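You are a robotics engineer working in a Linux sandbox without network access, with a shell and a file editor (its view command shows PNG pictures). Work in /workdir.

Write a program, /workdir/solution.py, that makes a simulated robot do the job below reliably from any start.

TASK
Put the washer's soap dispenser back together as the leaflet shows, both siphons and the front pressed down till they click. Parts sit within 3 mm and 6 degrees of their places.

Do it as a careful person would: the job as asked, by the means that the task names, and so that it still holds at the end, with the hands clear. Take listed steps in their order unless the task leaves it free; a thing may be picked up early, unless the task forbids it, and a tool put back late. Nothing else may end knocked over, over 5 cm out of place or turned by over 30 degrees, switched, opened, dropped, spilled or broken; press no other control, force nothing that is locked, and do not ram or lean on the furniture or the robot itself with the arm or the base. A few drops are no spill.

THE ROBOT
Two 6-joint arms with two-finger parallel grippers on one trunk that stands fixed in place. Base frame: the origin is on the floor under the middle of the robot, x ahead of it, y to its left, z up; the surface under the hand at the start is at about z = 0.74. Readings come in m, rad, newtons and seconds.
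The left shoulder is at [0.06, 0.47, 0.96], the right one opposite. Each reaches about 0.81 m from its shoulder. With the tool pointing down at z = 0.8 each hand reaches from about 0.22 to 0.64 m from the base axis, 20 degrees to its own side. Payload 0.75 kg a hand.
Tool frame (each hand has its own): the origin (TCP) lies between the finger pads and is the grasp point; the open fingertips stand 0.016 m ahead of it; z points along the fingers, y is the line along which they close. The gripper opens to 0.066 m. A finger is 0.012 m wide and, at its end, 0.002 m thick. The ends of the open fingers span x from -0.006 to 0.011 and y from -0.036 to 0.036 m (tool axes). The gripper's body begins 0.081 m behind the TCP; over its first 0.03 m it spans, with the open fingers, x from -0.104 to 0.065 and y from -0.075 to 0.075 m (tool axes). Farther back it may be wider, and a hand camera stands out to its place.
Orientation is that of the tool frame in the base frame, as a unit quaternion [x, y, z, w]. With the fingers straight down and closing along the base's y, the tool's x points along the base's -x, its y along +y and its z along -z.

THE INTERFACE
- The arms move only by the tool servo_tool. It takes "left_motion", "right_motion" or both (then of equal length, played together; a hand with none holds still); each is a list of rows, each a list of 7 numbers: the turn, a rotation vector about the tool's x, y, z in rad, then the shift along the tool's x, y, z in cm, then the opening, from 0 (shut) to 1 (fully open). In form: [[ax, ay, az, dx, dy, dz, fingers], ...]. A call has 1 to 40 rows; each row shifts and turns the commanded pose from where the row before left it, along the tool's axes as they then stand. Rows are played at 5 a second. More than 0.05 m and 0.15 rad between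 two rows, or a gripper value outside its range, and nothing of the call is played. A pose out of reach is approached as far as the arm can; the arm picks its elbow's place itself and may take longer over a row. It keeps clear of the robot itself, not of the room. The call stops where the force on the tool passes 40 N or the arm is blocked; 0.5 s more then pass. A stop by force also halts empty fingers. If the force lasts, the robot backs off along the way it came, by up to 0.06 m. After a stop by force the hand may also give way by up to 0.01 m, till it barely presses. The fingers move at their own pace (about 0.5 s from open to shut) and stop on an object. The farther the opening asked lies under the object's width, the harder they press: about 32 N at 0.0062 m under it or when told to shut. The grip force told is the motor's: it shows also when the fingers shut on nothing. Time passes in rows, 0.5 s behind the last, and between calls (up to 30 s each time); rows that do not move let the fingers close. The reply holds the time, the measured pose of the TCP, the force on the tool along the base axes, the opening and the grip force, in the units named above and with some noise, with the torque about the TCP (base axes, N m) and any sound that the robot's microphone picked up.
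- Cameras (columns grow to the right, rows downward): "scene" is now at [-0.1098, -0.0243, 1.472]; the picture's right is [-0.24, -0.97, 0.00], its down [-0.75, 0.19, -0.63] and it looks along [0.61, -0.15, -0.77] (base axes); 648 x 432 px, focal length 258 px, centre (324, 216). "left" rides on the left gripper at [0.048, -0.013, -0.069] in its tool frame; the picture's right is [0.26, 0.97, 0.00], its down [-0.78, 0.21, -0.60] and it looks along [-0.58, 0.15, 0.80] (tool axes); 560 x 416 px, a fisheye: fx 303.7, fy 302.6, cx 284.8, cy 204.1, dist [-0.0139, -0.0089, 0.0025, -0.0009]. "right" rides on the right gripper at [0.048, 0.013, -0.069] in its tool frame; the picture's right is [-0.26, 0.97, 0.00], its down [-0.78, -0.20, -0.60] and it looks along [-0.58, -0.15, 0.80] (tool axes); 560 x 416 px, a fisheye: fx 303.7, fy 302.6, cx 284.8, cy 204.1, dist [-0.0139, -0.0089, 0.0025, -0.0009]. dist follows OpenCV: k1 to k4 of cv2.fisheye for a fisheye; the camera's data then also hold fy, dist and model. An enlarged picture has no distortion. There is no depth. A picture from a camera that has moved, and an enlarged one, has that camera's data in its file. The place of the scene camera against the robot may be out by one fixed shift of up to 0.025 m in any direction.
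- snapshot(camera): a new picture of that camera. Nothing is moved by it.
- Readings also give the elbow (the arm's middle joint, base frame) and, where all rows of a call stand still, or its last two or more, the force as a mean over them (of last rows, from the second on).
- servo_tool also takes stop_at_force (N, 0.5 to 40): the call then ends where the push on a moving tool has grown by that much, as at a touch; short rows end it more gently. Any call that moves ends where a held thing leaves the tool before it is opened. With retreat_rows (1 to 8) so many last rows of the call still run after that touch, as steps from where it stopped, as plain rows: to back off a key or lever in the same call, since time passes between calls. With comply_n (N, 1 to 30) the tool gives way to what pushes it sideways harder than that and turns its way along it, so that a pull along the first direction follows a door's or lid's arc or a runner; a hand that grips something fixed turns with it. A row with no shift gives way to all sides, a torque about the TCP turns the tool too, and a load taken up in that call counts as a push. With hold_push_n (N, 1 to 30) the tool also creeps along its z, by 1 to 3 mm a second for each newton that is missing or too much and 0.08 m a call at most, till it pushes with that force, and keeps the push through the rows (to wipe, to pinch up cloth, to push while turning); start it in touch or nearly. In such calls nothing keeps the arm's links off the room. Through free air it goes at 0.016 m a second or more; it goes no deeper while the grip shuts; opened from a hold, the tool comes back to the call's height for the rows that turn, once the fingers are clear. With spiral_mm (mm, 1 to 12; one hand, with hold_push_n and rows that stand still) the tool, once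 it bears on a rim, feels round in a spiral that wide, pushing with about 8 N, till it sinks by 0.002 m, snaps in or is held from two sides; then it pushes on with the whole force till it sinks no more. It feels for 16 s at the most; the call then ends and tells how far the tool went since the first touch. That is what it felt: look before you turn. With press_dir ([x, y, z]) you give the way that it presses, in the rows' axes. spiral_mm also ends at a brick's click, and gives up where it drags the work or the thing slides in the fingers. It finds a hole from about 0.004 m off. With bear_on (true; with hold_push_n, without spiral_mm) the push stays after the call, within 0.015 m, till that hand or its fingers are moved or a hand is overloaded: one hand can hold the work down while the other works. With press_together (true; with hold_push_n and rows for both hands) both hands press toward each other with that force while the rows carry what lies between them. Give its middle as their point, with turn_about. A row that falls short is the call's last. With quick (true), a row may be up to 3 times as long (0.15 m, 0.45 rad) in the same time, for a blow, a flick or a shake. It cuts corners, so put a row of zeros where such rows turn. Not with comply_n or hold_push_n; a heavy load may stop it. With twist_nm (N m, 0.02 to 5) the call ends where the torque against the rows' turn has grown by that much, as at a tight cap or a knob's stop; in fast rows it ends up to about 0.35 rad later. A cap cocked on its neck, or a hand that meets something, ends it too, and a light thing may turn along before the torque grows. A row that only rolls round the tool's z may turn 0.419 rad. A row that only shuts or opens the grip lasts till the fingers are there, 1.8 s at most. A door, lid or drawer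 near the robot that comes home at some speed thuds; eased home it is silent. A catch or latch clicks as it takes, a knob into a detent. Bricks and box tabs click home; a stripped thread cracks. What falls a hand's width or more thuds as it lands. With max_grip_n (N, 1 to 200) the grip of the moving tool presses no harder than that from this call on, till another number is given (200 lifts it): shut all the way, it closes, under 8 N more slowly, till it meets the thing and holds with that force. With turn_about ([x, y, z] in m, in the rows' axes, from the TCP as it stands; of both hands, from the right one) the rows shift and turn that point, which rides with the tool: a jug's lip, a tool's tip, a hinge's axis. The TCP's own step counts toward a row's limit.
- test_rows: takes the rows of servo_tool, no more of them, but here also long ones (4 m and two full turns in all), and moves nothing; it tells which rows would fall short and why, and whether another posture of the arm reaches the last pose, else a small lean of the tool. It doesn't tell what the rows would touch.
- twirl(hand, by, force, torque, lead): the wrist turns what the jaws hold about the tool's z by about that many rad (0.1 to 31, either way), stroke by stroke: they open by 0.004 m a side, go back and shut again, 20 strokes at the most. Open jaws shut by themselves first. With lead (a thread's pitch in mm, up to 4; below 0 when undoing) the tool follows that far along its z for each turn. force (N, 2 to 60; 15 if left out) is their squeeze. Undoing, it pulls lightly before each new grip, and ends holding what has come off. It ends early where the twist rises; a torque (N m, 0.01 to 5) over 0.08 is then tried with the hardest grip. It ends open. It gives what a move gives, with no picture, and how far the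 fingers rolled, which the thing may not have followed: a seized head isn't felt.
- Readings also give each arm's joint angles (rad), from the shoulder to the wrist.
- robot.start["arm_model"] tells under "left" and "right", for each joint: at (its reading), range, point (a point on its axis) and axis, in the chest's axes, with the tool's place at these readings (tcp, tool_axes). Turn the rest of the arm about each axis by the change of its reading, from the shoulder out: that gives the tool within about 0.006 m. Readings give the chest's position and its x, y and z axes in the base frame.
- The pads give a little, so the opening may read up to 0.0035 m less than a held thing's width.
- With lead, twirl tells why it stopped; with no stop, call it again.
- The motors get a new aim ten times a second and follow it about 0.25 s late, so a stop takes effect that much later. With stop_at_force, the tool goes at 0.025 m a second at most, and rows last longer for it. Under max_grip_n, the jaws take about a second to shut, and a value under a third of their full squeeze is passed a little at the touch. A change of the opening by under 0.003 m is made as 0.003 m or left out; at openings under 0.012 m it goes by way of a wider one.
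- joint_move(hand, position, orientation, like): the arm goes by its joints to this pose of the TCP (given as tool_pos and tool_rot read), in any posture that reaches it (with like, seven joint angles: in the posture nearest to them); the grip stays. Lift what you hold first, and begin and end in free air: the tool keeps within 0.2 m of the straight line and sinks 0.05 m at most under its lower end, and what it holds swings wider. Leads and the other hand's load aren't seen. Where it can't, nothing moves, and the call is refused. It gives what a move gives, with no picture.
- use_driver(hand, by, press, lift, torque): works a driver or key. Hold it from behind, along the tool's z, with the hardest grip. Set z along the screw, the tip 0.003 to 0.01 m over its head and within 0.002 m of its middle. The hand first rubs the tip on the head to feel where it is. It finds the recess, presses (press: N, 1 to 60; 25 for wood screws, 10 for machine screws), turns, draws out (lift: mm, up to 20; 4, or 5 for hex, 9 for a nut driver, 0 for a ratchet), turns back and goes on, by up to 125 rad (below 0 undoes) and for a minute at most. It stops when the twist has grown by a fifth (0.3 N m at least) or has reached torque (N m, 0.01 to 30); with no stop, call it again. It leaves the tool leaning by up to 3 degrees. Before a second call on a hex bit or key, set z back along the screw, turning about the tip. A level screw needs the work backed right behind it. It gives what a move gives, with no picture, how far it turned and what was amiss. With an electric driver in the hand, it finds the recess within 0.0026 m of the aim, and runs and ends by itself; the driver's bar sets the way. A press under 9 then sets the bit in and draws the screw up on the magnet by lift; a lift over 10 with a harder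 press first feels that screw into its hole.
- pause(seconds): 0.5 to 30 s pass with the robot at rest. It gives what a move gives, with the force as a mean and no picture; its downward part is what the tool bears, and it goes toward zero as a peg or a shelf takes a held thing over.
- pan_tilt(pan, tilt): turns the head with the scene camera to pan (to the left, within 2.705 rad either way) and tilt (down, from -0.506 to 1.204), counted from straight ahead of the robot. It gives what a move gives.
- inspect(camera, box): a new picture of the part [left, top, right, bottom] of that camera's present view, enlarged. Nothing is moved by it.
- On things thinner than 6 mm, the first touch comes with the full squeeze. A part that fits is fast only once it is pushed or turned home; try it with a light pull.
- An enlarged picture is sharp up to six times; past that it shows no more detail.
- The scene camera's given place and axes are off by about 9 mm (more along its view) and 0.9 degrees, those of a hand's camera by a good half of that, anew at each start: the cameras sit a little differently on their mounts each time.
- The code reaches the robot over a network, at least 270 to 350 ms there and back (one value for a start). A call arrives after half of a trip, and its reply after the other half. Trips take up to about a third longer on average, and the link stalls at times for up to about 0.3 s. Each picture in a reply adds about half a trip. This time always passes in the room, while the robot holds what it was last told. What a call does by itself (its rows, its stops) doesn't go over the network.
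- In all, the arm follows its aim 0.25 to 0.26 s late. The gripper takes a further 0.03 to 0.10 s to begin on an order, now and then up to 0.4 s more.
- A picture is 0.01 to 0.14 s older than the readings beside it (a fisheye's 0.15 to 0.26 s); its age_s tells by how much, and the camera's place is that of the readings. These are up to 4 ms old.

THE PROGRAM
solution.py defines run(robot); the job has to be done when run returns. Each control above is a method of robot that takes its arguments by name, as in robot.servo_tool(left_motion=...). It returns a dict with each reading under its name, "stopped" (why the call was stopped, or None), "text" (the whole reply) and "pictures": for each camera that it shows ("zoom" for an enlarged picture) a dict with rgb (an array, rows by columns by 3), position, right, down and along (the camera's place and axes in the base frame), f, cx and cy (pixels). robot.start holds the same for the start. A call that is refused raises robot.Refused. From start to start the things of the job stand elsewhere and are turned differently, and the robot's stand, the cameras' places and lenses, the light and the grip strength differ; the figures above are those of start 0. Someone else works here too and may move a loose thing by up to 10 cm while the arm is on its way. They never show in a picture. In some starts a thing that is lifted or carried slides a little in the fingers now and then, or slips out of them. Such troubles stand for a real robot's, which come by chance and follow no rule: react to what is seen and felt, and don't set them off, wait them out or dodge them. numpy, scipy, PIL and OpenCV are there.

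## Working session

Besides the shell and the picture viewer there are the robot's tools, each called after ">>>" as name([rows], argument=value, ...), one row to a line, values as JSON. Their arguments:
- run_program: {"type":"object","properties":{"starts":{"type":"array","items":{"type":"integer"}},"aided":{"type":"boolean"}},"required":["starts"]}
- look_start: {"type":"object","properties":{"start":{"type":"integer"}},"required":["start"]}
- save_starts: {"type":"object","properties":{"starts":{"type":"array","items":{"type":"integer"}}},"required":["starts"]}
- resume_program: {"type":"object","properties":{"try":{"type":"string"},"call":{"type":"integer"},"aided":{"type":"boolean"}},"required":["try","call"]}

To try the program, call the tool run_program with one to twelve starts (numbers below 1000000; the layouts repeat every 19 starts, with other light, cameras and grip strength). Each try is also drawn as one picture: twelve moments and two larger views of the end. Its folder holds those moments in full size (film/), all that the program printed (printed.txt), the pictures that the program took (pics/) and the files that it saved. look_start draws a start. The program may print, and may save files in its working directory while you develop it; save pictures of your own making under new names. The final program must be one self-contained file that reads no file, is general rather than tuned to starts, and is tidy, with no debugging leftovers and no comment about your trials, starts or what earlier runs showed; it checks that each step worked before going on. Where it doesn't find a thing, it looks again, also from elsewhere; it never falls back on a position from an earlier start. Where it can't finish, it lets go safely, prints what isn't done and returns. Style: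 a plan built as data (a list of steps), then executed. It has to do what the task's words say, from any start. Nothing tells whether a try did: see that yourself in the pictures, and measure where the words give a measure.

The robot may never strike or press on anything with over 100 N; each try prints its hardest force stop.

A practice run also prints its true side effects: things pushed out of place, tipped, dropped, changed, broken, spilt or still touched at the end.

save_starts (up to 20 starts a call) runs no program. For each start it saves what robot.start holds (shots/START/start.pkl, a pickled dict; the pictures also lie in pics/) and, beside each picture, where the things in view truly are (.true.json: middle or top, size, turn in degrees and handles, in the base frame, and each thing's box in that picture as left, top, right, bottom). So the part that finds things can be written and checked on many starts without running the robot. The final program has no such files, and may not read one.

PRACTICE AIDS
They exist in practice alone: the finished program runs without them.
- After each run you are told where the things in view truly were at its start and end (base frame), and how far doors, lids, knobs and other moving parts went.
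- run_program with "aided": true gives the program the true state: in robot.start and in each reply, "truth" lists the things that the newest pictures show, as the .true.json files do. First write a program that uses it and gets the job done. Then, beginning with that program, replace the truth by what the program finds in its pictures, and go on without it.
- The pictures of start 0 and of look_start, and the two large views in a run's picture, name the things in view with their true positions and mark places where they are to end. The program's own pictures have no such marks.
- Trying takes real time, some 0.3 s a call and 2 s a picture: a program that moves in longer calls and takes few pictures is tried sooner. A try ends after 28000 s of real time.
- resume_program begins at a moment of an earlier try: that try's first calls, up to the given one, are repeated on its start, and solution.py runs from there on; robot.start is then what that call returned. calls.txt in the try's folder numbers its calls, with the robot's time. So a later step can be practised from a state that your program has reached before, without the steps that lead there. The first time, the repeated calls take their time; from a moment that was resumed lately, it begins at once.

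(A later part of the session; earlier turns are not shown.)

>>> run_program(starts=[0], aided=true)

```text
start 0: the program ran to its end; ended at 5 s after 8 calls; force stops 0; side effects: none; picture: runs/002_start0/film.png
truly, at the start (base frame, m): soap dispenser middle [0.447, 0.073, 0.765], turned -164.0 degrees; soap divider middle [0.429, -0.348, 0.778], turned -82.0 degrees; prewash insert middle [0.448, -0.154, 0.778], turned -97.0 degrees; bleach siphon middle [0.364, -0.247, 0.774], turned 76.0 degrees; softener siphon middle [0.442, -0.257, 0.774], turned -172.0 degrees; dispenser front middle [0.439, -0.422, 0.786], turned -82.0 degrees; draining board middle [0.421, -0.291, 0.752], turned -82.0 degrees; network plug middle [0.566, -0.538, 0.746], turned 90.0 degrees; dispenser leaflet middle [0.767, -0.15, 0.873], turned -81.0 degrees; network plug middle [0.566, -0.582, 0.746], turned 90.0 degrees; bottom letter boxes door middle [0.547, -0.706, 1.07], turned to 0.0 degrees (shut 0.0, open 105.0); power plug middle [0.568, -0.638, 0.745], turned 90.0 degrees
truly, at the end (base frame, m): soap dispenser middle [0.447, 0.073, 0.765], turned -164.0 degrees; soap divider middle [0.429, -0.348, 0.778], turned -82.0 degrees; prewash insert middle [0.448, -0.154, 0.778], turned -97.0 degrees; bleach siphon middle [0.364, -0.247, 0.774], turned 76.0 degrees; softener siphon middle [0.442, -0.257, 0.774], turned -172.0 degrees; dispenser front middle [0.439, -0.422, 0.786], turned -82.0 degrees; draining board middle [0.421, -0.291, 0.752], turned -82.0 degrees; network plug middle [0.566, -0.538, 0.746], turned 90.0 degrees; dispenser leaflet middle [0.767, -0.15, 0.873], turned -81.0 degrees; network plug middle [0.566, -0.582, 0.746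], turned 90.0 degrees; bottom letter boxes door middle [0.547, -0.706, 1.07], turned to 0.0 degrees (shut 0.0, open 105.0); power plug middle [0.568, -0.638, 0.745], turned 90.0 degrees
truly, parts that move: bottom letter boxes door turns from 0 (shut) to 105 (open) degrees: 0 at the start, 0 to 0 on the way, 0 at the end
rray([ 0.6144, -0.1536, -0.7739]), 'f': 2225.3, 'cx': 859.7, 'cy': 959.0, 'age_s': 0.115} (432, 648, 3)
dict_keys(['stopped', 'text', '8.64 times; it has an f, cx and cy of its own', 'truth', 'pictures']) 8.64 times; it has an f, cx and cy of its own {'position': array([-0.1098, -0.0243,  1.472 ]), 'right': array([-0.2426, -0.9701,  0.    ]), 'down': array([-0.7507,  0.1877, -0.6334]), 'along': array([ 0.6144, -0.1536, -0.7739]), 'f': 2225.3, 'cx': 380.2, 'cy': 1019.5, 'age_s': 0.093} (432, 648, 3)
dict_keys(['stopped', 'text', '8.64 times; it has an f, cx and cy of its own', 'truth', 'pictures']) 8.64 times; it has an f, cx and cy of its own {'position': array([-0.1098, -0.0243,  1.472 ]), 'right': array([-0.2426, -0.9701,  0.    ]), 'down': array([-0.7507,  0.1877, -0.6334]), 'along': array([ 0.6144, -0.1536, -0.7739]), 'f': 2225.3, 'cx': 790.6, 'cy': 613.4, 'age_s': 0.093} (432, 648, 3)
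dict_keys(['stopped', 'text', '8.64 times; it has an f, cx and cy of its own', 'truth', 'pictures']) 8.64 times; it has an f, cx and cy of its own {'position': array([-0.1098, -0.0243,  1.472 ]), 'right': array([-0.2426, -0.9701,  0.    ]), 'down': array([-0.7507,  0.1877, -0.6334]), 'along': array([ 0.6144, -0.1536, -0.7739]), 'f': 2225.3, 'cx': 358.6, 'cy': 699.8, 'age_s': 0.118} (432, 648, 3)
dict_keys(['stopped', 'text', '7.85 times; it has an f, cx and cy of its own', 'truth', 'pictures']) 7.85 times; it has an f, cx and cy of its own {'position': array([-0.1098, -0.0243,  1.472 ]), 'right': array([-0.2426, -0.9701,  0.    ]), 'down': array([-0.7507,  0.1877, -0.6334]), 'along': array([ 0.6144, -0.1536, -0.7739]), 'f': 2023.0, 'cx': 276.9, 'cy': 204.2, 'age_s': 0.109} (432, 648, 3)
dict_keys(['stopped', 'text', '7.85 times; it has an f, cx and cy of its own', 'truth', 'pictures']) 7.85 times; it has an f, cx and cy of its own {'position': array([-0.1098, -0.0243,  1.472 ]), 'right': array([-0.2426, -0.9701,  0.    ]), 'down': array([-0.7507,  0.1877, -0.6334]), 'along': array([ 0.6144, -0.1536, -0.7739]), 'f': 2023.0, 'cx': -135.5, 'cy': 322.0, 'age_s': 0.096} (432, 648, 3)
dict_keys(['stopped', 'text', '5.08 times; it has an f, cx and cy of its own', 'truth', 'pictures']) 5.08 times; it has an f, cx and cy of its own {'position': array([-0.1098, -0.0243,  1.472 ]), 'right': array([-0.2426, -0.9701,  0.    ]), 'down': array([-0.7507,  0.1877, -0.6334]), 'along': array([ 0.6144, -0.1536, -0.7739]), 'f': 1309.0, 'cx': 662.0, 'cy': 132.1, 'age_s': 0.104} (432, 648, 3)
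```

```bash
cd /workdir; ls -R runs/002_start0 | head -60; cat runs/002_start0/calls.txt; cat > mont.py <<'E'
import sys
from PIL import Image
def mont(files,out,cols=2,scale=1):
    ims=[Image.open(f).convert('RGB') for f in files]
    if scale!=1: ims=[i.resize((int(i.width*scale),int(i.height*scale)),Image.LANCZOS) for i in ims]
    w=max(i.width for i in ims);h=max(i.height for i in ims)
    rows=(len(ims)+cols-1)//cols
    im=Image.new('RGB',(w*cols,h*rows))
    for k,i in enumerate(ims): im.paste(i,(w*(k%cols),h*(k//cols)))
    im.save(out)
if __name__=='__main__':
    mont(sys.argv[4:],sys.argv[1],int(sys.argv[2]),float(sys.argv[3]))
E
cd runs/002_start0; python3 ../../mont.py /tmp/a.png 2 1.4 l2.png l3.png l4.png l5.png;  python3 ../../mont.py /tmp/b.png 2 1.4 l1.png p1.png p2.png t.png
```

```text
runs/002_start0:
calls.txt
film
film.png
l1.png
l2.png
l3.png
l4.png
l5.png
p1.png
p2.png
pics
printed.txt
solution.py
t.png

runs/002_start0/film:
00_0s.png
01_0s.png
02_0s.png
03_0s.png
04_0s.png
05_0s.png
06_5s.png
07_5s.png
08_5s.png
09_5s.png
10_5s.png
11_5s.png

runs/002_start0/pics:
000_left.json
000_left.png
000_right.json
000_right.png
000_scene.json
000_scene.png
001_zoom.json
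001_zoom.png
002_zoom.json
002_zoom.png
003_zoom.json
003_zoom.png
004_zoom.json
004_zoom.png
005_zoom.json
005_zoom.png
006_zoom.json
006_zoom.png
007_zoom.json
007_zoom.png
008_zoom.json
008_zoom.png
1 0.2 s inspect
2 0.8 s inspect
3 1.4 s inspect
4 2.0 s inspect
5 2.6 s inspect
6 3.2 s inspect
7 3.8 s inspect
8 4.5 s inspect
```

View /tmp/a.png

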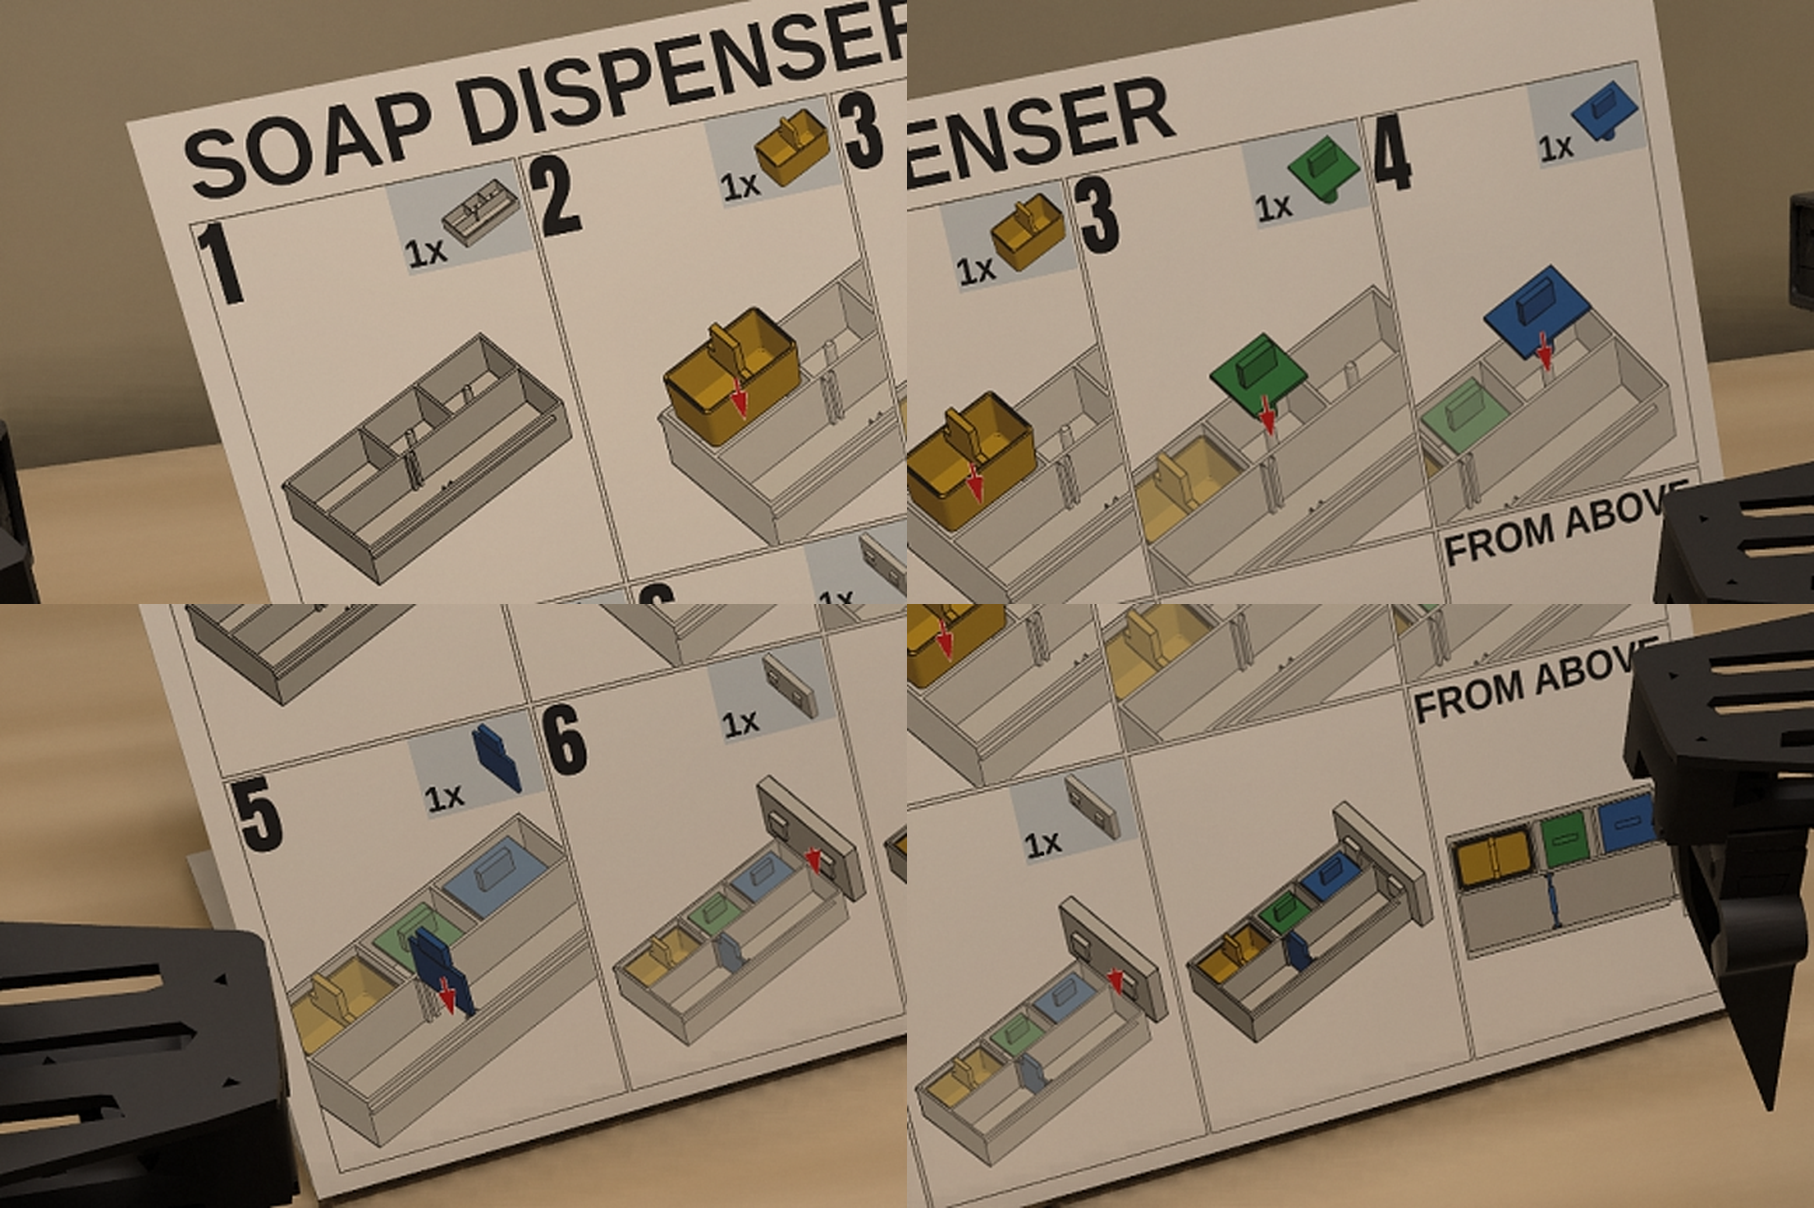

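View /tmp/b.png

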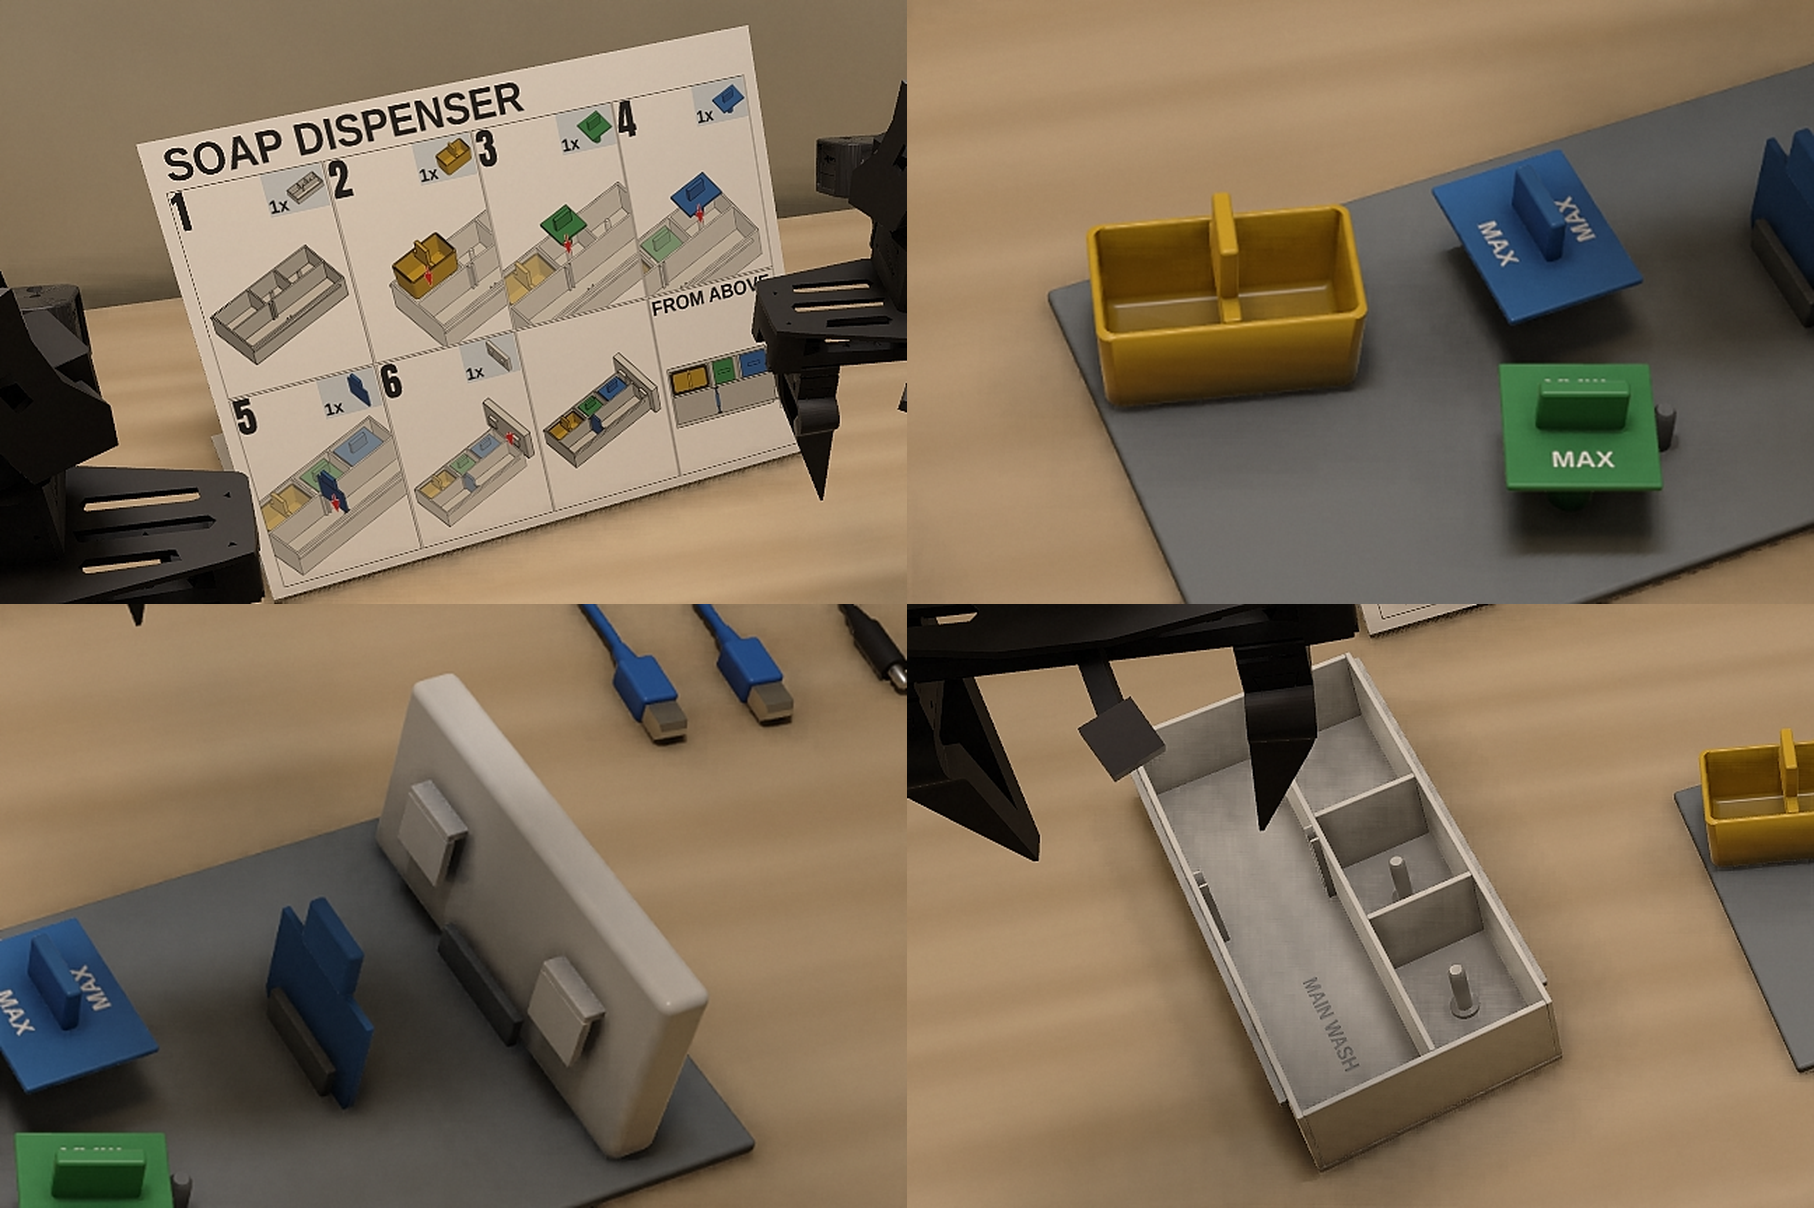

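```bash
cd /workdir; cat > solution.py <<'E'
import numpy as np, pickle
from scipy.spatial.transform import Rotation as Ro
from PIL import Image
def pose(r,h):
    return np.array(r[h+'_tool_pos']), Ro.from_quat(r[h+'_tool_rot']).as_matrix()
def down(yaw,pitch=0):
    return Ro.from_euler('z',yaw,degrees=True).as_matrix()@np.diag([-1.,1,-1])@Ro.from_euler('y',pitch,degrees=True).as_matrix()
def run(robot):
    s=robot.start
    cmd={h:pose(s,h) for h in('left','right')}
    def go(h,p,R,g=1,**k):
        p0,R0=cmd[h]; p=np.array(p,float)
        rv=Ro.from_matrix(R0.T@R).as_rotvec()
        n=int(max(1,np.ceil(np.linalg.norm(p-p0)/.03),np.ceil(np.linalg.norm(rv)/.12)))
        rows=[];Rc=R0
        for i in range(n):
            rows.append([*(rv/n),*(Rc.T@(p-p0)/n*100),g]); Rc=Rc@Ro.from_rotvec(rv/n).as_matrix()
        r=robot.servo_tool(**{h+'_motion':np.array(rows).tolist()},**k)
        cmd[h]=(p,R)
        pm,Rm=pose(r,h)
        print(h,'cmd',p.round(4),'err mm',((pm-p)*1e3).round(1),'deg',np.degrees(Ro.from_matrix(Rm@R.T).as_rotvec()).round(2),r['stopped'],r[h+'_contact_force'],r[h+'_joint angles'],r['time'],list(r.get('pictures',{})))
        return r
    r=go('right',*cmd['right']); print(r['text']); print(r.keys())
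    for i in range(2): go('right',*cmd['right'])
    p,R=cmd['right']
    for i in range(6): go('right',p+[0.001*(i+1),0,0],R)
    for i in range(6): go('right',p+[0.006-0.001*(i+1),0,0],R)
    for i in range(6): go('right',p+[0,0.001*(i+1),0],R)
    for i in range(6): go('right',p+[0,0.006-0.001*(i+1),0],R)
    for i in range(6): go('right',p+[0,0,0.001*(i+1)],R)
    for i in range(6): go('right',p+[0,0,0.006-0.001*(i+1)],R)
    go('right',[.35,-.3,.95],down(0))
    go('right',[.35,-.3,.90],down(60))
    go('right',[.35,-.3,.90],down(-60))
    go('right',[.40,-.05,.90],down(0))
    go('right',[.40,0,.90],down(0))
    r=go('right',[.45,0.03,.90],down(0)); print(r['text'])
    go('right',[.35,-.3,.95],down(0))
    r=robot.test_rows(right_motion=[[0,0,0,-10,40,10,1]]); print(r)
    r=robot.pause(seconds=1); print(r['text'])
    r=robot.snapshot(camera='right'); print(r['text'], r.keys())
    r=robot.inspect(camera='right',box=[0,0,560,416]); print(r['text'],{k:v for k,v in r['pictures']['zoom'].items() if k!='rgb'}, r['pictures']['zoom']['rgb'].shape)
    r=robot.inspect(camera='right',box=[140,100,420,316]); print(r['text'],{k:v for k,v in r['pictures']['zoom'].items() if k!='rgb'}, r['pictures']['zoom']['rgb'].shape)
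    r=robot.inspect(camera='right',box=[0,0,200,150]); print(r['text'],{k:v for k,v in r['pictures']['zoom'].items() if k!='rgb'}, r['pictures']['zoom']['rgb'].shape)
    r=robot.pan_tilt(pan=0,tilt=0.95); print(r['text'], r.keys())
E
```

```text
(no output)
```

>>> run_program(starts=[0])

```text
start 0: the program ran to its end; ended at 61 s after 53 calls; force stops 0; side effects: none; picture: runs/003_start0/film.png
truly, at the start (base frame, m): soap dispenser middle [0.447, 0.073, 0.765], turned -164.0 degrees; soap divider middle [0.429, -0.348, 0.778], turned -82.0 degrees; prewash insert middle [0.448, -0.154, 0.778], turned -97.0 degrees; bleach siphon middle [0.364, -0.247, 0.774], turned 76.0 degrees; softener siphon middle [0.442, -0.257, 0.774], turned -172.0 degrees; dispenser front middle [0.439, -0.422, 0.786], turned -82.0 degrees; draining board middle [0.421, -0.291, 0.752], turned -82.0 degrees; network plug middle [0.566, -0.538, 0.746], turned 90.0 degrees; dispenser leaflet middle [0.767, -0.15, 0.873], turned -81.0 degrees; network plug middle [0.566, -0.582, 0.746], turned 90.0 degrees; bottom letter boxes door middle [0.547, -0.706, 1.07], turned to 0.0 degrees (shut 0.0, open 105.0); power plug middle [0.568, -0.638, 0.745], turned 90.0 degrees
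truly, at the end (base frame, m): soap dispenser middle [0.447, 0.073, 0.765], turned -164.0 degrees; soap divider middle [0.429, -0.348, 0.778], turned -82.0 degrees; prewash insert middle [0.448, -0.154, 0.778], turned -97.0 degrees; bleach siphon middle [0.364, -0.247, 0.774], turned 76.0 degrees; softener siphon middle [0.442, -0.257, 0.774], turned -172.0 degrees; dispenser front middle [0.439, -0.422, 0.786], turned -82.0 degrees; draining board middle [0.421, -0.291, 0.752], turned -82.0 degrees; network plug middle [0.566, -0.538, 0.746], turned 90.0 degrees; network plug middle [0.566, -0.582, 0.746], turned 90.0 degrees
truly, parts that move: bottom letter boxes door turns from 0 (shut) to 105 (open) degrees: 0 at the start, 0 to 0 on the way, 0 at the end
ht_contact_force: [5.0, 3.6, 0.6]
right_mean force: [4.99, 3.98, -0.26]
right_torque: [-0.01, -0.09, -0.09]
right_width: 0.0659
right_grasp_force: 0.2
right_joint angles: [0.531, -0.157, 0.0, 2.135, -0.002, 1.161, 0.532]
right_elbow: [0.0701, -0.464, 1.2661]
chest position: [-0.0001, 0.0, 0.96]
chest axes: [[1.0, 0.0, 0.0], [0.0, 1.0, 0.0], [0.0, 0.0, 1.0]]
head pan, tilt: [-0.244, 0.885]
taken dict_keys(['stopped', 'text', 'taken', 'pictures'])
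0.43 times; it has an f, cx and cy of its own {'position': array([ 0.2609, -0.3125,  1.0165]), 'right': array([ 2.565e-01,  9.665e-01, -2.000e-04]), 'down': array([ 0.7733, -0.2051,  0.6   ]), 'along': array([ 0.5799, -0.1541, -0.8   ]), 'f': 130.6, 'cx': 279.8, 'cy': 279.8, 'age_s': 0.216} (560, 560, 3)
1.75 times; it has an f, cx and cy of its own {'position': array([ 0.2609, -0.3126,  1.0164]), 'right': array([ 2.566e-01,  9.665e-01, -3.000e-04]), 'down': array([ 0.7733, -0.2051,  0.5999]), 'along': array([ 0.5798, -0.1541, -0.8001]), 'f': 530.7, 'cx': 291.2, 'cy': 271.0, 'age_s': 0.22} (560, 560, 3)
0.94 times; it has an f, cx and cy of its own {'position': array([ 0.2608, -0.3126,  1.0164]), 'right': array([ 2.566e-01,  9.665e-01, -3.000e-04]), 'down': array([ 0.7734, -0.2052,  0.5999]), 'along': array([ 0.5797, -0.1542, -0.8001]), 'f': 285.9, 'cx': 612.9, 'cy': 612.9, 'age_s': 0.204} (560, 560, 3)
time: 61.2
left_tool_pos: [0.2742, 0.0926, 1.0521]
left_tool_rot: [0.001, 1.0, 0.009, -0.005]
left_contact_force: [0.7, -0.1, -0.6]
left_torque: [0.01, 0.03, 0.02]
left_width: 0.0659
left_grasp_force: 0.1
left_joint angles: [1.054, 0.276, 0.0, 1.23, 0.002, 1.658, 1.051]
left_elbow: [0.129, 0.3488, 1.2322]
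right_tool_pos: [0.3083, -0.3251, 0.9475]
right_tool_rot: [0.001, 1.0, 0.0, 0.002]
right_contact_force: [4.1, 3.8, -1.1]
right_torque: [0.02, -0.04, -0.05]
right_width: 0.0659
right_grasp_force: 0.1
right_joint angles: [0.531, -0.159, 0.0, 2.135, -0.002, 1.162, 0.532]
right_elbow: [0.0701, -0.464, 1.2661]
chest position: [-0.0001, 0.0, 0.96]
chest axes: [[1.0, 0.0, 0.0], [0.0, 1.0, 0.0], [0.0, 0.0, 1.0]]
head pan, tilt: [0.0, 0.948] dict_keys(['stopped', 'text', 'time', 'left_tool_pos', 'left_tool_rot', 'left_contact_force', 'left_torque', 'left_width', 'left_grasp_force', 'left_joint angles', 'left_elbow', 'right_tool_pos', 'right_tool_rot', 'right_contact_force', 'right_torque', 'right_width', 'right_grasp_force', 'right_joint angles', 'right_elbow', 'chest position', 'chest axes', 'head pan, tilt', 'pictures'])
```

```bash
cd /workdir; cut -c1-260 runs/003_start0/printed.txt | head -130; ls runs/003_start0/pics
```

```text
right cmd [ 0.4258 -0.297   0.9818] err mm [0.1 0.1 0. ] deg [ 0.   -0.11  0.  ] None [1.2, 0.5, 0.1] [0.442, 0.19, 0.0, 1.588, 0.002, 1.384, 0.436] 0.9 []
time: 0.9
left_tool_pos: [0.2746, 0.0921, 1.0525]
left_tool_rot: [0.001, 1.0, 0.009, -0.005]
left_contact_force: [1.6, -3.5, 2.1]
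left_mean force: [1.63, -2.96, 1.77]
left_torque: [0.09, 0.05, 0.0]
left_width: 0.0659
left_grasp_force: 0.0
left_joint angles: [1.054, 0.278, 0.0, 1.227, 0.002, 1.66, 1.051]
left_elbow: [0.129, 0.3488, 1.2322]
right_tool_pos: [0.4259, -0.2969, 0.9818]
right_tool_rot: [-0.002, 1.0, -0.004, -0.009]
right_contact_force: [1.2, 0.5, 0.1]
right_mean force: [-0.26, 0.02, 0.13]
right_torque: [-0.12, 0.05, -0.01]
right_width: 0.0659
right_grasp_force: 0.1
right_joint angles: [0.442, 0.19, 0.0, 1.588, 0.002, 1.384, 0.436]
right_elbow: [0.1638, -0.4209, 1.243]
right joints allow a turn about the tool's z of: [2.618, -3.491]
chest position: [-0.0001, 0.0, 0.96]
chest axes: [[1.0, 0.0, 0.0], [0.0, 1.0, 0.0], [0.0, 0.0, 1.0]]
head pan, tilt: [-0.244, 0.885]
dict_keys(['stopped', 'text', 'time', 'left_tool_pos', 'left_tool_rot', 'left_contact_force', 'left_mean force', 'left_torque', 'left_width', 'left_grasp_force', 'left_joint angles', 'left_elbow', 'right_tool_pos', 'right_tool_rot', 'right_contact_force', 'rig
right cmd [ 0.4258 -0.297   0.9818] err mm [0.1 0.2 0.1] deg [ 0.   -0.11  0.  ] None [-0.5, 0.0, 0.3] [0.442, 0.19, 0.0, 1.588, 0.002, 1.384, 0.436] 1.9 []
right cmd [ 0.4258 -0.297   0.9818] err mm [0.1 0.2 0.1] deg [ 0.   -0.11  0.  ] None [0.0, -0.2, 0.1] [0.442, 0.19, 0.0, 1.588, 0.002, 1.384, 0.436] 2.9 []
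right cmd [ 0.4268 -0.297   0.9818] err mm [-0.8  0.2  0.1] deg [ 0.   -0.11  0.  ] None [0.3, 0.8, 0.2] [0.442, 0.19, 0.0, 1.588, 0.002, 1.384, 0.436] 3.9 []
right cmd [ 0.4278 -0.297   0.9818] err mm [-1.8  0.2  0.1] deg [ 0.   -0.11  0.  ] None [-4.1, -1.8, -1.2] [0.442, 0.19, 0.0, 1.587, 0.002, 1.384, 0.436] 4.9 []
right cmd [ 0.4288 -0.297   0.9818] err mm [-2.7  0.2  0.2] deg [ 0.   -0.11  0.  ] None [-6.9, -1.6, -2.0] [0.442, 0.19, 0.0, 1.587, 0.002, 1.384, 0.436] 5.9 []
right cmd [ 0.4298 -0.297   0.9818] err mm [-3.1  0.6  0.9] deg [ 0.   -0.23  0.  ] None [-7.0, -2.6, -2.8] [0.442, 0.192, 0.0, 1.583, 0.002, 1.386, 0.436] 6.9 []
right cmd [ 0.4308 -0.297   0.9818] err mm [-3.5  0.9  0.5] deg [ 0.   -0.11  0.  ] None [-7.7, -3.4, -2.0] [0.442, 0.194, 0.0, 1.581, 0.002, 1.386, 0.436] 7.9 []
right cmd [ 0.4318 -0.297   0.9818] err mm [-3.8  0.8  0.2] deg [ 0.   -0.11  0.  ] None [-8.0, -2.6, -3.3] [0.442, 0.197, 0.0, 1.578, 0.002, 1.388, 0.436] 8.9 []
right cmd [ 0.4308 -0.297   0.9818] err mm [-2.7  0.8  0.3] deg [ 0.   -0.11  0.  ] None [-6.3, -2.5, -1.4] [0.44, 0.197, 0.0, 1.576, 0.002, 1.388, 0.436] 9.9 []
right cmd [ 0.4298 -0.297   0.9818] err mm [-1.5  0.8  0.4] deg [ 0.   -0.11  0.  ] None [-2.5, -0.9, -0.4] [0.44, 0.197, 0.0, 1.576, 0.002, 1.388, 0.436] 10.9 []
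right cmd [ 0.4288 -0.297   0.9818] err mm [-0.5  0.7  0.4] deg [ 0.   -0.11  0.  ] None [1.1, 1.3, 0.2] [0.44, 0.197, 0.0, 1.576, 0.002, 1.388, 0.435] 11.9 []
right cmd [ 0.4278 -0.297   0.9818] err mm [0.5 0.7 0.4] deg [ 0.   -0.11  0.  ] None [2.7, 1.3, 1.3] [0.44, 0.197, 0.0, 1.576, 0.002, 1.386, 0.435] 12.9 []
right cmd [ 0.4268 -0.297   0.9818] err mm [ 1.3  0.5 -0.5] deg [ 0.   -0.11  0.  ] None [6.4, 2.3, 0.6] [0.44, 0.197, 0.0, 1.58, 0.002, 1.384, 0.435] 13.9 []
right cmd [ 0.4258 -0.297   0.9818] err mm [ 2.2  0.5 -0.6] deg [0. 0. 0.] None [4.8, 3.5, 1.1] [0.44, 0.197, 0.0, 1.581, 0.002, 1.384, 0.435] 14.9 []
right cmd [ 0.4258 -0.296   0.9818] err mm [ 2.1 -0.6 -0.7] deg [0. 0. 0.] None [5.6, 2.3, 1.3] [0.44, 0.197, 0.0, 1.581, 0.002, 1.384, 0.435] 15.9 []
right cmd [ 0.4258 -0.295   0.9818] err mm [ 2.  -1.6 -0.7] deg [0. 0. 0.] None [6.1, 1.9, 1.4] [0.44, 0.197, 0.0, 1.581, 0.002, 1.384, 0.435] 17.0 []
right cmd [ 0.4258 -0.294   0.9818] err mm [ 1.7 -2.1 -1.1] deg [0.   0.   0.11] None [5.3, 1.7, 0.7] [0.442, 0.197, 0.0, 1.581, 0.002, 1.384, 0.435] 18.0 []
right cmd [ 0.4258 -0.293   0.9818] err mm [ 0.9 -1.4 -0.8] deg [0.   0.   0.11] None [2.2, 0.1, 0.1] [0.445, 0.197, 0.0, 1.581, 0.002, 1.384, 0.438] 19.0 []
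right cmd [ 0.4258 -0.292   0.9818] err mm [ 0.6 -1.7 -0.9] deg [0.   0.   0.11] None [0.1, -0.7, -0.7] [0.447, 0.197, 0.0, 1.581, 0.002, 1.384, 0.442] 20.0 []
right cmd [ 0.4258 -0.291   0.9818] err mm [ 0.6 -2.5 -0.8] deg [0.   0.   0.11] None [-2.0, -3.1, -2.1] [0.449, 0.197, 0.0, 1.581, 0.002, 1.384, 0.442] 21.0 []
right cmd [ 0.4258 -0.292   0.9818] err mm [ 0.6 -1.4 -0.7] deg [0.   0.   0.11] None [-1.3, -0.8, -0.9] [0.449, 0.197, 0.0, 1.581, 0.002, 1.384, 0.442] 22.0 []
right cmd [ 0.4258 -0.293   0.9818] err mm [ 0.6 -0.4 -0.7] deg [0.   0.   0.11] None [0.4, 0.2, -0.7] [0.449, 0.197, 0.0, 1.581, 0.002, 1.384, 0.442] 23.0 []
right cmd [ 0.4258 -0.294   0.9818] err mm [ 0.6  0.6 -0.7] deg [0.   0.   0.11] None [2.9, 1.4, -0.1] [0.449, 0.195, 0.0, 1.581, 0.002, 1.384, 0.442] 24.0 []
right cmd [ 0.4258 -0.295   0.9818] err mm [ 0.8  1.8 -0.7] deg [ 0.12 -0.11  0.11] None [3.7, 3.0, 1.2] [0.449, 0.195, 0.0, 1.581, 0.002, 1.382, 0.442] 25.0 []
right cmd [ 0.4258 -0.296   0.9818] err mm [ 0.9  2.5 -0.7] deg [ 0.12 -0.11  0.11] None [2.6, 2.2, 0.2] [0.449, 0.195, 0.0, 1.581, 0.002, 1.382, 0.442] 26.0 []
right cmd [ 0.4258 -0.297   0.9818] err mm [ 1.1  2.  -0.7] deg [ 0.11 -0.11 -0.  ] None [5.9, 2.6, 1.1] [0.445, 0.195, 0.0, 1.583, 0.002, 1.382, 0.44] 27.0 []
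right cmd [ 0.4258 -0.297   0.9828] err mm [ 0.8  1.8 -1.7] deg [0. 0. 0.] None [4.9, 2.9, 0.5] [0.445, 0.195, 0.0, 1.583, 0.002, 1.384, 0.44] 28.0 []
right cmd [ 0.4258 -0.297   0.9838] err mm [ 0.3  1.5 -2.8] deg [-0.    0.11 -0.  ] None [2.2, 2.3, -1.4] [0.445, 0.195, 0.0, 1.583, 0.002, 1.388, 0.44] 29.1 []
right cmd [ 0.4258 -0.297   0.9848] err mm [ 0.2  1.4 -3.7] deg [-0.    0.11 -0.  ] None [2.0, 2.2, 0.3] [0.443, 0.195, 0.0, 1.583, 0.002, 1.388, 0.44] 30.0 []
right cmd [ 0.4258 -0.297   0.9858] err mm [-0.4  1.1 -4.6] deg [-0.12  0.23  0.  ] None [1.8, 0.8, -0.4] [0.443, 0.195, 0.0, 1.583, 0.002, 1.391, 0.44] 31.1 []
right cmd [ 0.4258 -0.297   0.9868] err mm [-1.3  0.9 -5.2] deg [-0.12  0.46 -0.  ] None [1.2, 0.6, -2.6] [0.443, 0.195, 0.0, 1.583, 0.002, 1.395, 0.44] 32.1 []
right cmd [ 0.4258 -0.297   0.9878] err mm [-1.6  0.5 -6.2] deg [-0.23  0.69 -0.  ] None [-0.1, 0.8, -2.7] [0.443, 0.195, 0.0, 1.583, 0.002, 1.398, 0.44] 33.1 []
right cmd [ 0.4258 -0.297   0.9868] err mm [-1.5  0.5 -5. ] deg [-0.23  0.57 -0.  ] None [-0.1, 1.2, -2.8] [0.443, 0.194, 0.0, 1.581, 0.002, 1.398, 0.44] 34.1 []
right cmd [ 0.4258 -0.297   0.9858] err mm [-1.1  0.6 -3.8] deg [-0.12  0.46 -0.  ] None [1.4, 1.5, -1.6] [0.443, 0.194, 0.0, 1.581, 0.002, 1.396, 0.44] 35.1 []
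right cmd [ 0.4258 -0.297   0.9848] err mm [-0.8  0.9 -2.6] deg [-0.12  0.34 -0.  ] None [3.8, 1.4, -0.1] [0.443, 0.194, 0.0, 1.581, 0.002, 1.395, 0.44] 36.1 []
right cmd [ 0.4258 -0.297   0.9838] err mm [-0.3  1.1 -1.5] deg [-0.11  0.11  0.  ] None [1.6, 1.5, -0.1] [0.443, 0.194, 0.0, 1.581, 0.002, 1.391, 0.44] 37.1 []
right cmd [ 0.4258 -0.297   0.9828] err mm [ 0.5  1.2 -0.4] deg [0. 0. 0.] None [3.9, 1.7, 0.0] [0.443, 0.194, 0.0, 1.581, 0.002, 1.388, 0.44] 38.1 []
right cmd [ 0.4258 -0.297   0.9818] err mm [1.  1.8 0.2] deg [ 0.12 -0.23 -0.  ] None [4.7, 2.8, 1.6] [0.443, 0.194, 0.0, 1.583, 0.002, 1.382, 0.44] 39.1 []
right cmd [ 0.35 -0.3   0.95] err mm [ 2.4  1.  -0.7] deg [-0.23  0.46  0.11] None [6.2, 3.2, 0.6] [0.529, 0.007, 0.0, 1.941, 0.0, 1.201, 0.527] 40.6 []
right cmd [ 0.35 -0.3   0.9 ] err mm [3.2 0.3 4.7] deg [ 0.16 -0.97 -0.67] None [1.3, 0.0, 2.0] [0.529, 0.059, 0.0, 2.04, -0.007, 1.028, -0.503] 43.2 []
right cmd [ 0.35 -0.3   0.9 ] err mm [ 1.7 -0.1  2.1] deg [ 0.01 -0.67  0.25] None [0.0, -1.6, 0.4] [0.531, 0.063, 0.0, 2.047, -0.007, 1.023, 1.576] 47.7 []
right cmd [ 0.4  -0.05  0.9 ] err mm [-0.5 -3.  -1. ] deg [-0.46 -0.34 -0.46] None [-7.9, -9.9, -1.5] [0.892, 0.716, 0.0, 1.016, -0.01, 1.412, 0.899] 50.3 []
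right cmd [0.4 0.  0.9] err mm [ 1.5 -0.4  0.6] deg [-0.57 -0.34  0.46] None [-9.1, -13.0, -1.3] [0.946, 0.981, 0.0, 0.513, -0.01, 1.653, 0.935] 51.5 []
right cmd [0.45 0.03 0.9 ] err mm [-43.8 -25.9  -4.9] deg [-1.03  0.    0.34] None [-2.1, -2.7, -0.3] [0.944, 1.1, 0.0, 0.298, -0.01, 1.758, 0.935] 52.5 []
time: 52.5
left_tool_pos: [0.2742, 0.0926, 1.0521]
left_tool_rot: [0.001, 1.0, 0.01, -0.005]
left_contact_force: [0.1, 0.0, 0.4]
left_torque: [0.01, 0.04, 0.02]
left_width: 0.0659
left_grasp_force: 0.0
left_joint angles: [1.054, 0.276, 0.0, 1.23, 0.002, 1.658, 1.051]
left_elbow: [0.129, 0.3488, 1.2322]
right_tool_pos: [0.4062, 0.0041, 0.8951]
right_tool_rot: [-0.003, 1.0, -0.009, 0.0]
right_contact_force: [-2.1, -2.7, -0.3]
right_torque: [-0.08, 0.04, 0.05]
right_width: 0.0659
right_grasp_force: 0.1
right_joint angles: [0.944, 1.1, 0.0, 0.298, -0.01, 1.758, 0.935]
right_elbow: [0.2327, -0.2319, 1.0429]
right hand out of reach, approached as far as the arm can: row 1 (row 1: the arm is stretched; short by 0.022 m and 0.0 rad)
right joints allow a turn about the tool's z of: [2.094, -3.84]
chest position: [-0.0001, 0.0, 0.96]
chest axes: [[1.0, 0.0, 0.0], [0.0, 1.0, 0.0], [0.0, 0.0, 1.0]]
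head pan, tilt: [-0.244, 0.885]
right cmd [ 0.35 -0.3   0.95] err mm [-40.3 -24.   -2.3] deg [ 0.   -0.34 -0.23] None [5.1, 4.2, 0.2] [0.531, -0.155, 0.0, 2.131, -0.003, 1.161, 0.534] 55.7 []
{'stopped': None, 'text': 'right hand would fall short: row 1 (row 1: the arm is stretched; short by 0.054 m and 0.0 rad; no clear posture reaches the last pose from here; it does with the tool turned by [0.367, -0.367, 0.0] rad about the base axes)', 'right h
time: 57.9
left_tool_pos: [0.2742, 0.0926, 1.0521]
left_tool_rot: [0.001, 1.0, 0.01, -0.005]
left_contact_force: [0.1, 0.5, -0.3]
left_mean force: [0.44, -0.27, 0.23]
left_torque: [0.0, 0.03, 0.03]
left_width: 0.0659
left_grasp_force: 0.0
left_joint angles: [1.054, 0.276, 0.0, 1.23, 0.002, 1.658, 1.051]
left_elbow: [0.129, 0.3488, 1.2322]
right_tool_pos: [0.3089, -0.3245, 0.9474]
right_tool_rot: [0.001, 1.0, 0.0, 0.003]
right_contact_force: [5.0, 3.6, 0.6]
right_mean force: [4.99, 3.98, -0.26]
right_torque: [-0.01, -0.09, -0.09]
right_width: 0.0659
right_grasp_force: 0.2
right_joint angles: [0.531, -0.157, 0.0, 2.135, -0.002, 1.161, 0.532]
right_elbow: [0.0701, -0.464, 1.2661]
chest position: [-0.0001, 0.0, 0.96]
chest axes: [[1.0, 0.0, 0.0], [0.0, 1.0, 0.0], [0.0, 0.0, 1.0]]
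head pan, tilt: [-0.244, 0.885]
taken dict_keys(['stopped', 'text', 'taken', 'pictures'])
0.43 times; it has an f, cx and cy of its own {'position': array([ 0.2609, -0.3125,  1.0165]), 'right': array([ 2.565e-01,  9.665e-01, -2.000e-04]), 'down': array([ 0.7733, -0.2051,  0.6   ]), 'along': array([ 0.5799, -0.1541, -0.8   ]), 'f': 130.6, 'cx': 279.
1.75 times; it has an f, cx and cy of its own {'position': array([ 0.2609, -0.3126,  1.0164]), 'right': array([ 2.566e-01,  9.665e-01, -3.000e-04]), 'down': array([ 0.7733, -0.2051,  0.5999]), 'along': array([ 0.5798, -0.1541, -0.8001]), 'f': 530.7, 'cx': 291.
0.94 times; it has an f, cx and cy of its own {'position': array([ 0.2608, -0.3126,  1.0164]), 'right': array([ 2.566e-01,  9.665e-01, -3.000e-04]), 'down': array([ 0.7734, -0.2052,  0.5999]), 'along': array([ 0.5797, -0.1542, -0.8001]), 'f': 285.9, 'cx': 612.
time: 61.2
left_tool_pos: [0.2742, 0.0926, 1.0521]
left_tool_rot: [0.001, 1.0, 0.009, -0.005]
left_contact_force: [0.7, -0.1, -0.6]
left_torque: [0.01, 0.03, 0.02]
left_width: 0.0659
left_grasp_force: 0.1
left_joint angles: [1.054, 0.276, 0.0, 1.23, 0.002, 1.658, 1.051]
left_elbow: [0.129, 0.3488, 1.2322]
right_tool_pos: [0.3083, -0.3251, 0.9475]
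right_tool_rot: [0.001, 1.0, 0.0, 0.002]
000_left.json
000_left.png
000_right.json
000_right.png
000_scene.json
000_scene.png
059_right.json
059_right.png
060_zoom.json
060_zoom.png
061_zoom.json
061_zoom.png
062_zoom.json
062_zoom.png
```

```bash
cd /workdir; cat > solution.py <<'E'
import numpy as np, pickle
from scipy.spatial.transform import Rotation as Ro
from PIL import Image
def pose(r,h):
    return np.array(r[h+'_tool_pos']), Ro.from_quat(r[h+'_tool_rot']).as_matrix()
def down(yaw,pitch=0):
    return Ro.from_euler('z',yaw,degrees=True).as_matrix()@np.diag([-1.,1,-1])@Ro.from_euler('y',pitch,degrees=True).as_matrix()
def run(robot):
    s=robot.start
    cmd={h:pose(s,h) for h in('left','right')}
    last={}
    log=[]
    def go(h,p,R,g=1,**k):
        p0,R0=cmd[h]; p=np.array(p,float)
        rv=Ro.from_matrix(R0.T@R).as_rotvec()
        n=int(max(1,np.ceil(np.linalg.norm(p-p0)/.03),np.ceil(np.linalg.norm(rv)/.12)))
        rows=[];Rc=R0
        for i in range(n):
            rows.append([*(rv/n),*(Rc.T@(p-p0)/n*100),g]); Rc=Rc@Ro.from_rotvec(rv/n).as_matrix()
        rows+= [[0]*6+[g]]*2
        r=robot.servo_tool(**{h+'_motion':np.array(rows).tolist()},**k)
        cmd[h]=(p,R)
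        pm,Rm=pose(r,h)
        print(h,'cmd',p.round(4),'err mm',((pm-p)*1e3).round(1),'deg',np.degrees(Ro.from_matrix(Rm@R.T).as_rotvec()).round(2),r['stopped'],r[h+'_contact_force'],r[h+'_joint angles'],r['time'],[k for k in r if 'reach' in k])
        last.update(r)
        return r
    def proj(c,P):
        d=np.array(P)-c['position']; x,y,z=d@c['right'],d@c['down'],d@c['along']
        if c.get('model')=='fisheye':
            rr=np.hypot(x,y); th=np.arctan2(rr,z)
            return c['cx']+c['f']*th*x/rr, c['cy']+c['f']*th*y/rr
        return c['cx']+c['f']*x/z,c['cy']+c['f']*y/z
    def cam(h):
        c=dict(s['pictures'][h]); p0,R0=pose(s,h); p,R=pose(last,h)
        c['position']=p+R@R0.T@(c['position']-p0)
        for k in('right','down','along'): c[k]=R@R0.T@c[k]
        return c
    def shot(h,P,half,tag,c=None):
        c=c or cam(h); u,v=proj(c,P)
        H,W=s['pictures'][h]['rgb'].shape[:2]
        hx=half*(1.5 if h=='scene' else 1)
        u=np.clip(u,hx,W-hx); v=np.clip(v,half,H-half)
        r=robot.inspect(camera=h,box=[int(u-hx),int(v-half),int(u+hx),int(v+half)])
        log.append(dict(tag=tag,cam=h,pic=r['pictures']['zoom'],read={k:v for k,v in last.items() if k!='pictures'}))
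    T=np.array([.447,.073,.77])
    for yaw,pitch,off in[(0,0,[-.04,.02,.16]),(-45,0,[-.05,.05,.13]),(-90,0,[0,.07,.13]),(-135,0,[0.03,.06,.13]),(-180,0,[0.03,.02,.16]),(-90,25,[0,.02,.15]),(-20,0,[-.11,.0,.08]),(40,0,[-.12,-.02,.12])]:
        go('left',T+off,down(yaw,pitch))
        shot('left',T,170,'tray')
        shot('left',T+[-.06,-.017,0],90,'tray')
        shot('left',T+[.06,.017,0],90,'tray')
    go('left',[.3,.35,1.0],down(0))
    parts=dict(insert=[0.448, -0.154, 0.778],green=[0.364, -0.247, 0.774],blue=[0.442, -0.257, 0.774],divider=[0.429, -0.348, 0.778],front=[0.439, -0.422, 0.786])
    for yaw,pitch,p in[(0,0,[.37,-.2,.88]),(0,0,[.36,-.38,.89]),(-60,0,[.40,-.3,.88]),(-90,0,[.42,-.16,.87]),(-90,-25,[.40,-.08,.86]),(30,-20,[.30,-.3,.86]),(90,0,[.42,-.3,.89]),(90,0,[.42,-.50,.89])]:
        go('right',np.array(cmd['right'][0])*[1,1,0]+[0,0,.92],cmd['right'][1])
        go('right',[p[0],p[1],.92],down(yaw,pitch))
        go('right',p,down(yaw,pitch))
        c=cam('right')
        for n,P in parts.items():
            u,v=proj(c,P); d=np.linalg.norm(P-c['position'])
            if 60<u<500 and 30<v<330 and d<.3:
                shot('right',P,min(200,303*(.1 if n=='front' else .06)/d),n)
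    go('right',[.3,-.4,1.05],down(0))
    c=robot.snapshot(camera='scene')['pictures']['scene']
    log.append(dict(tag='all',cam='scene',pic=c))
    shot('scene',T,48,'tray',c)
    for n,P in parts.items(): shot('scene',P,36,n,c)
    pickle.dump(log,open('log.pkl','wb'))
E
```

```text
(no output)
```

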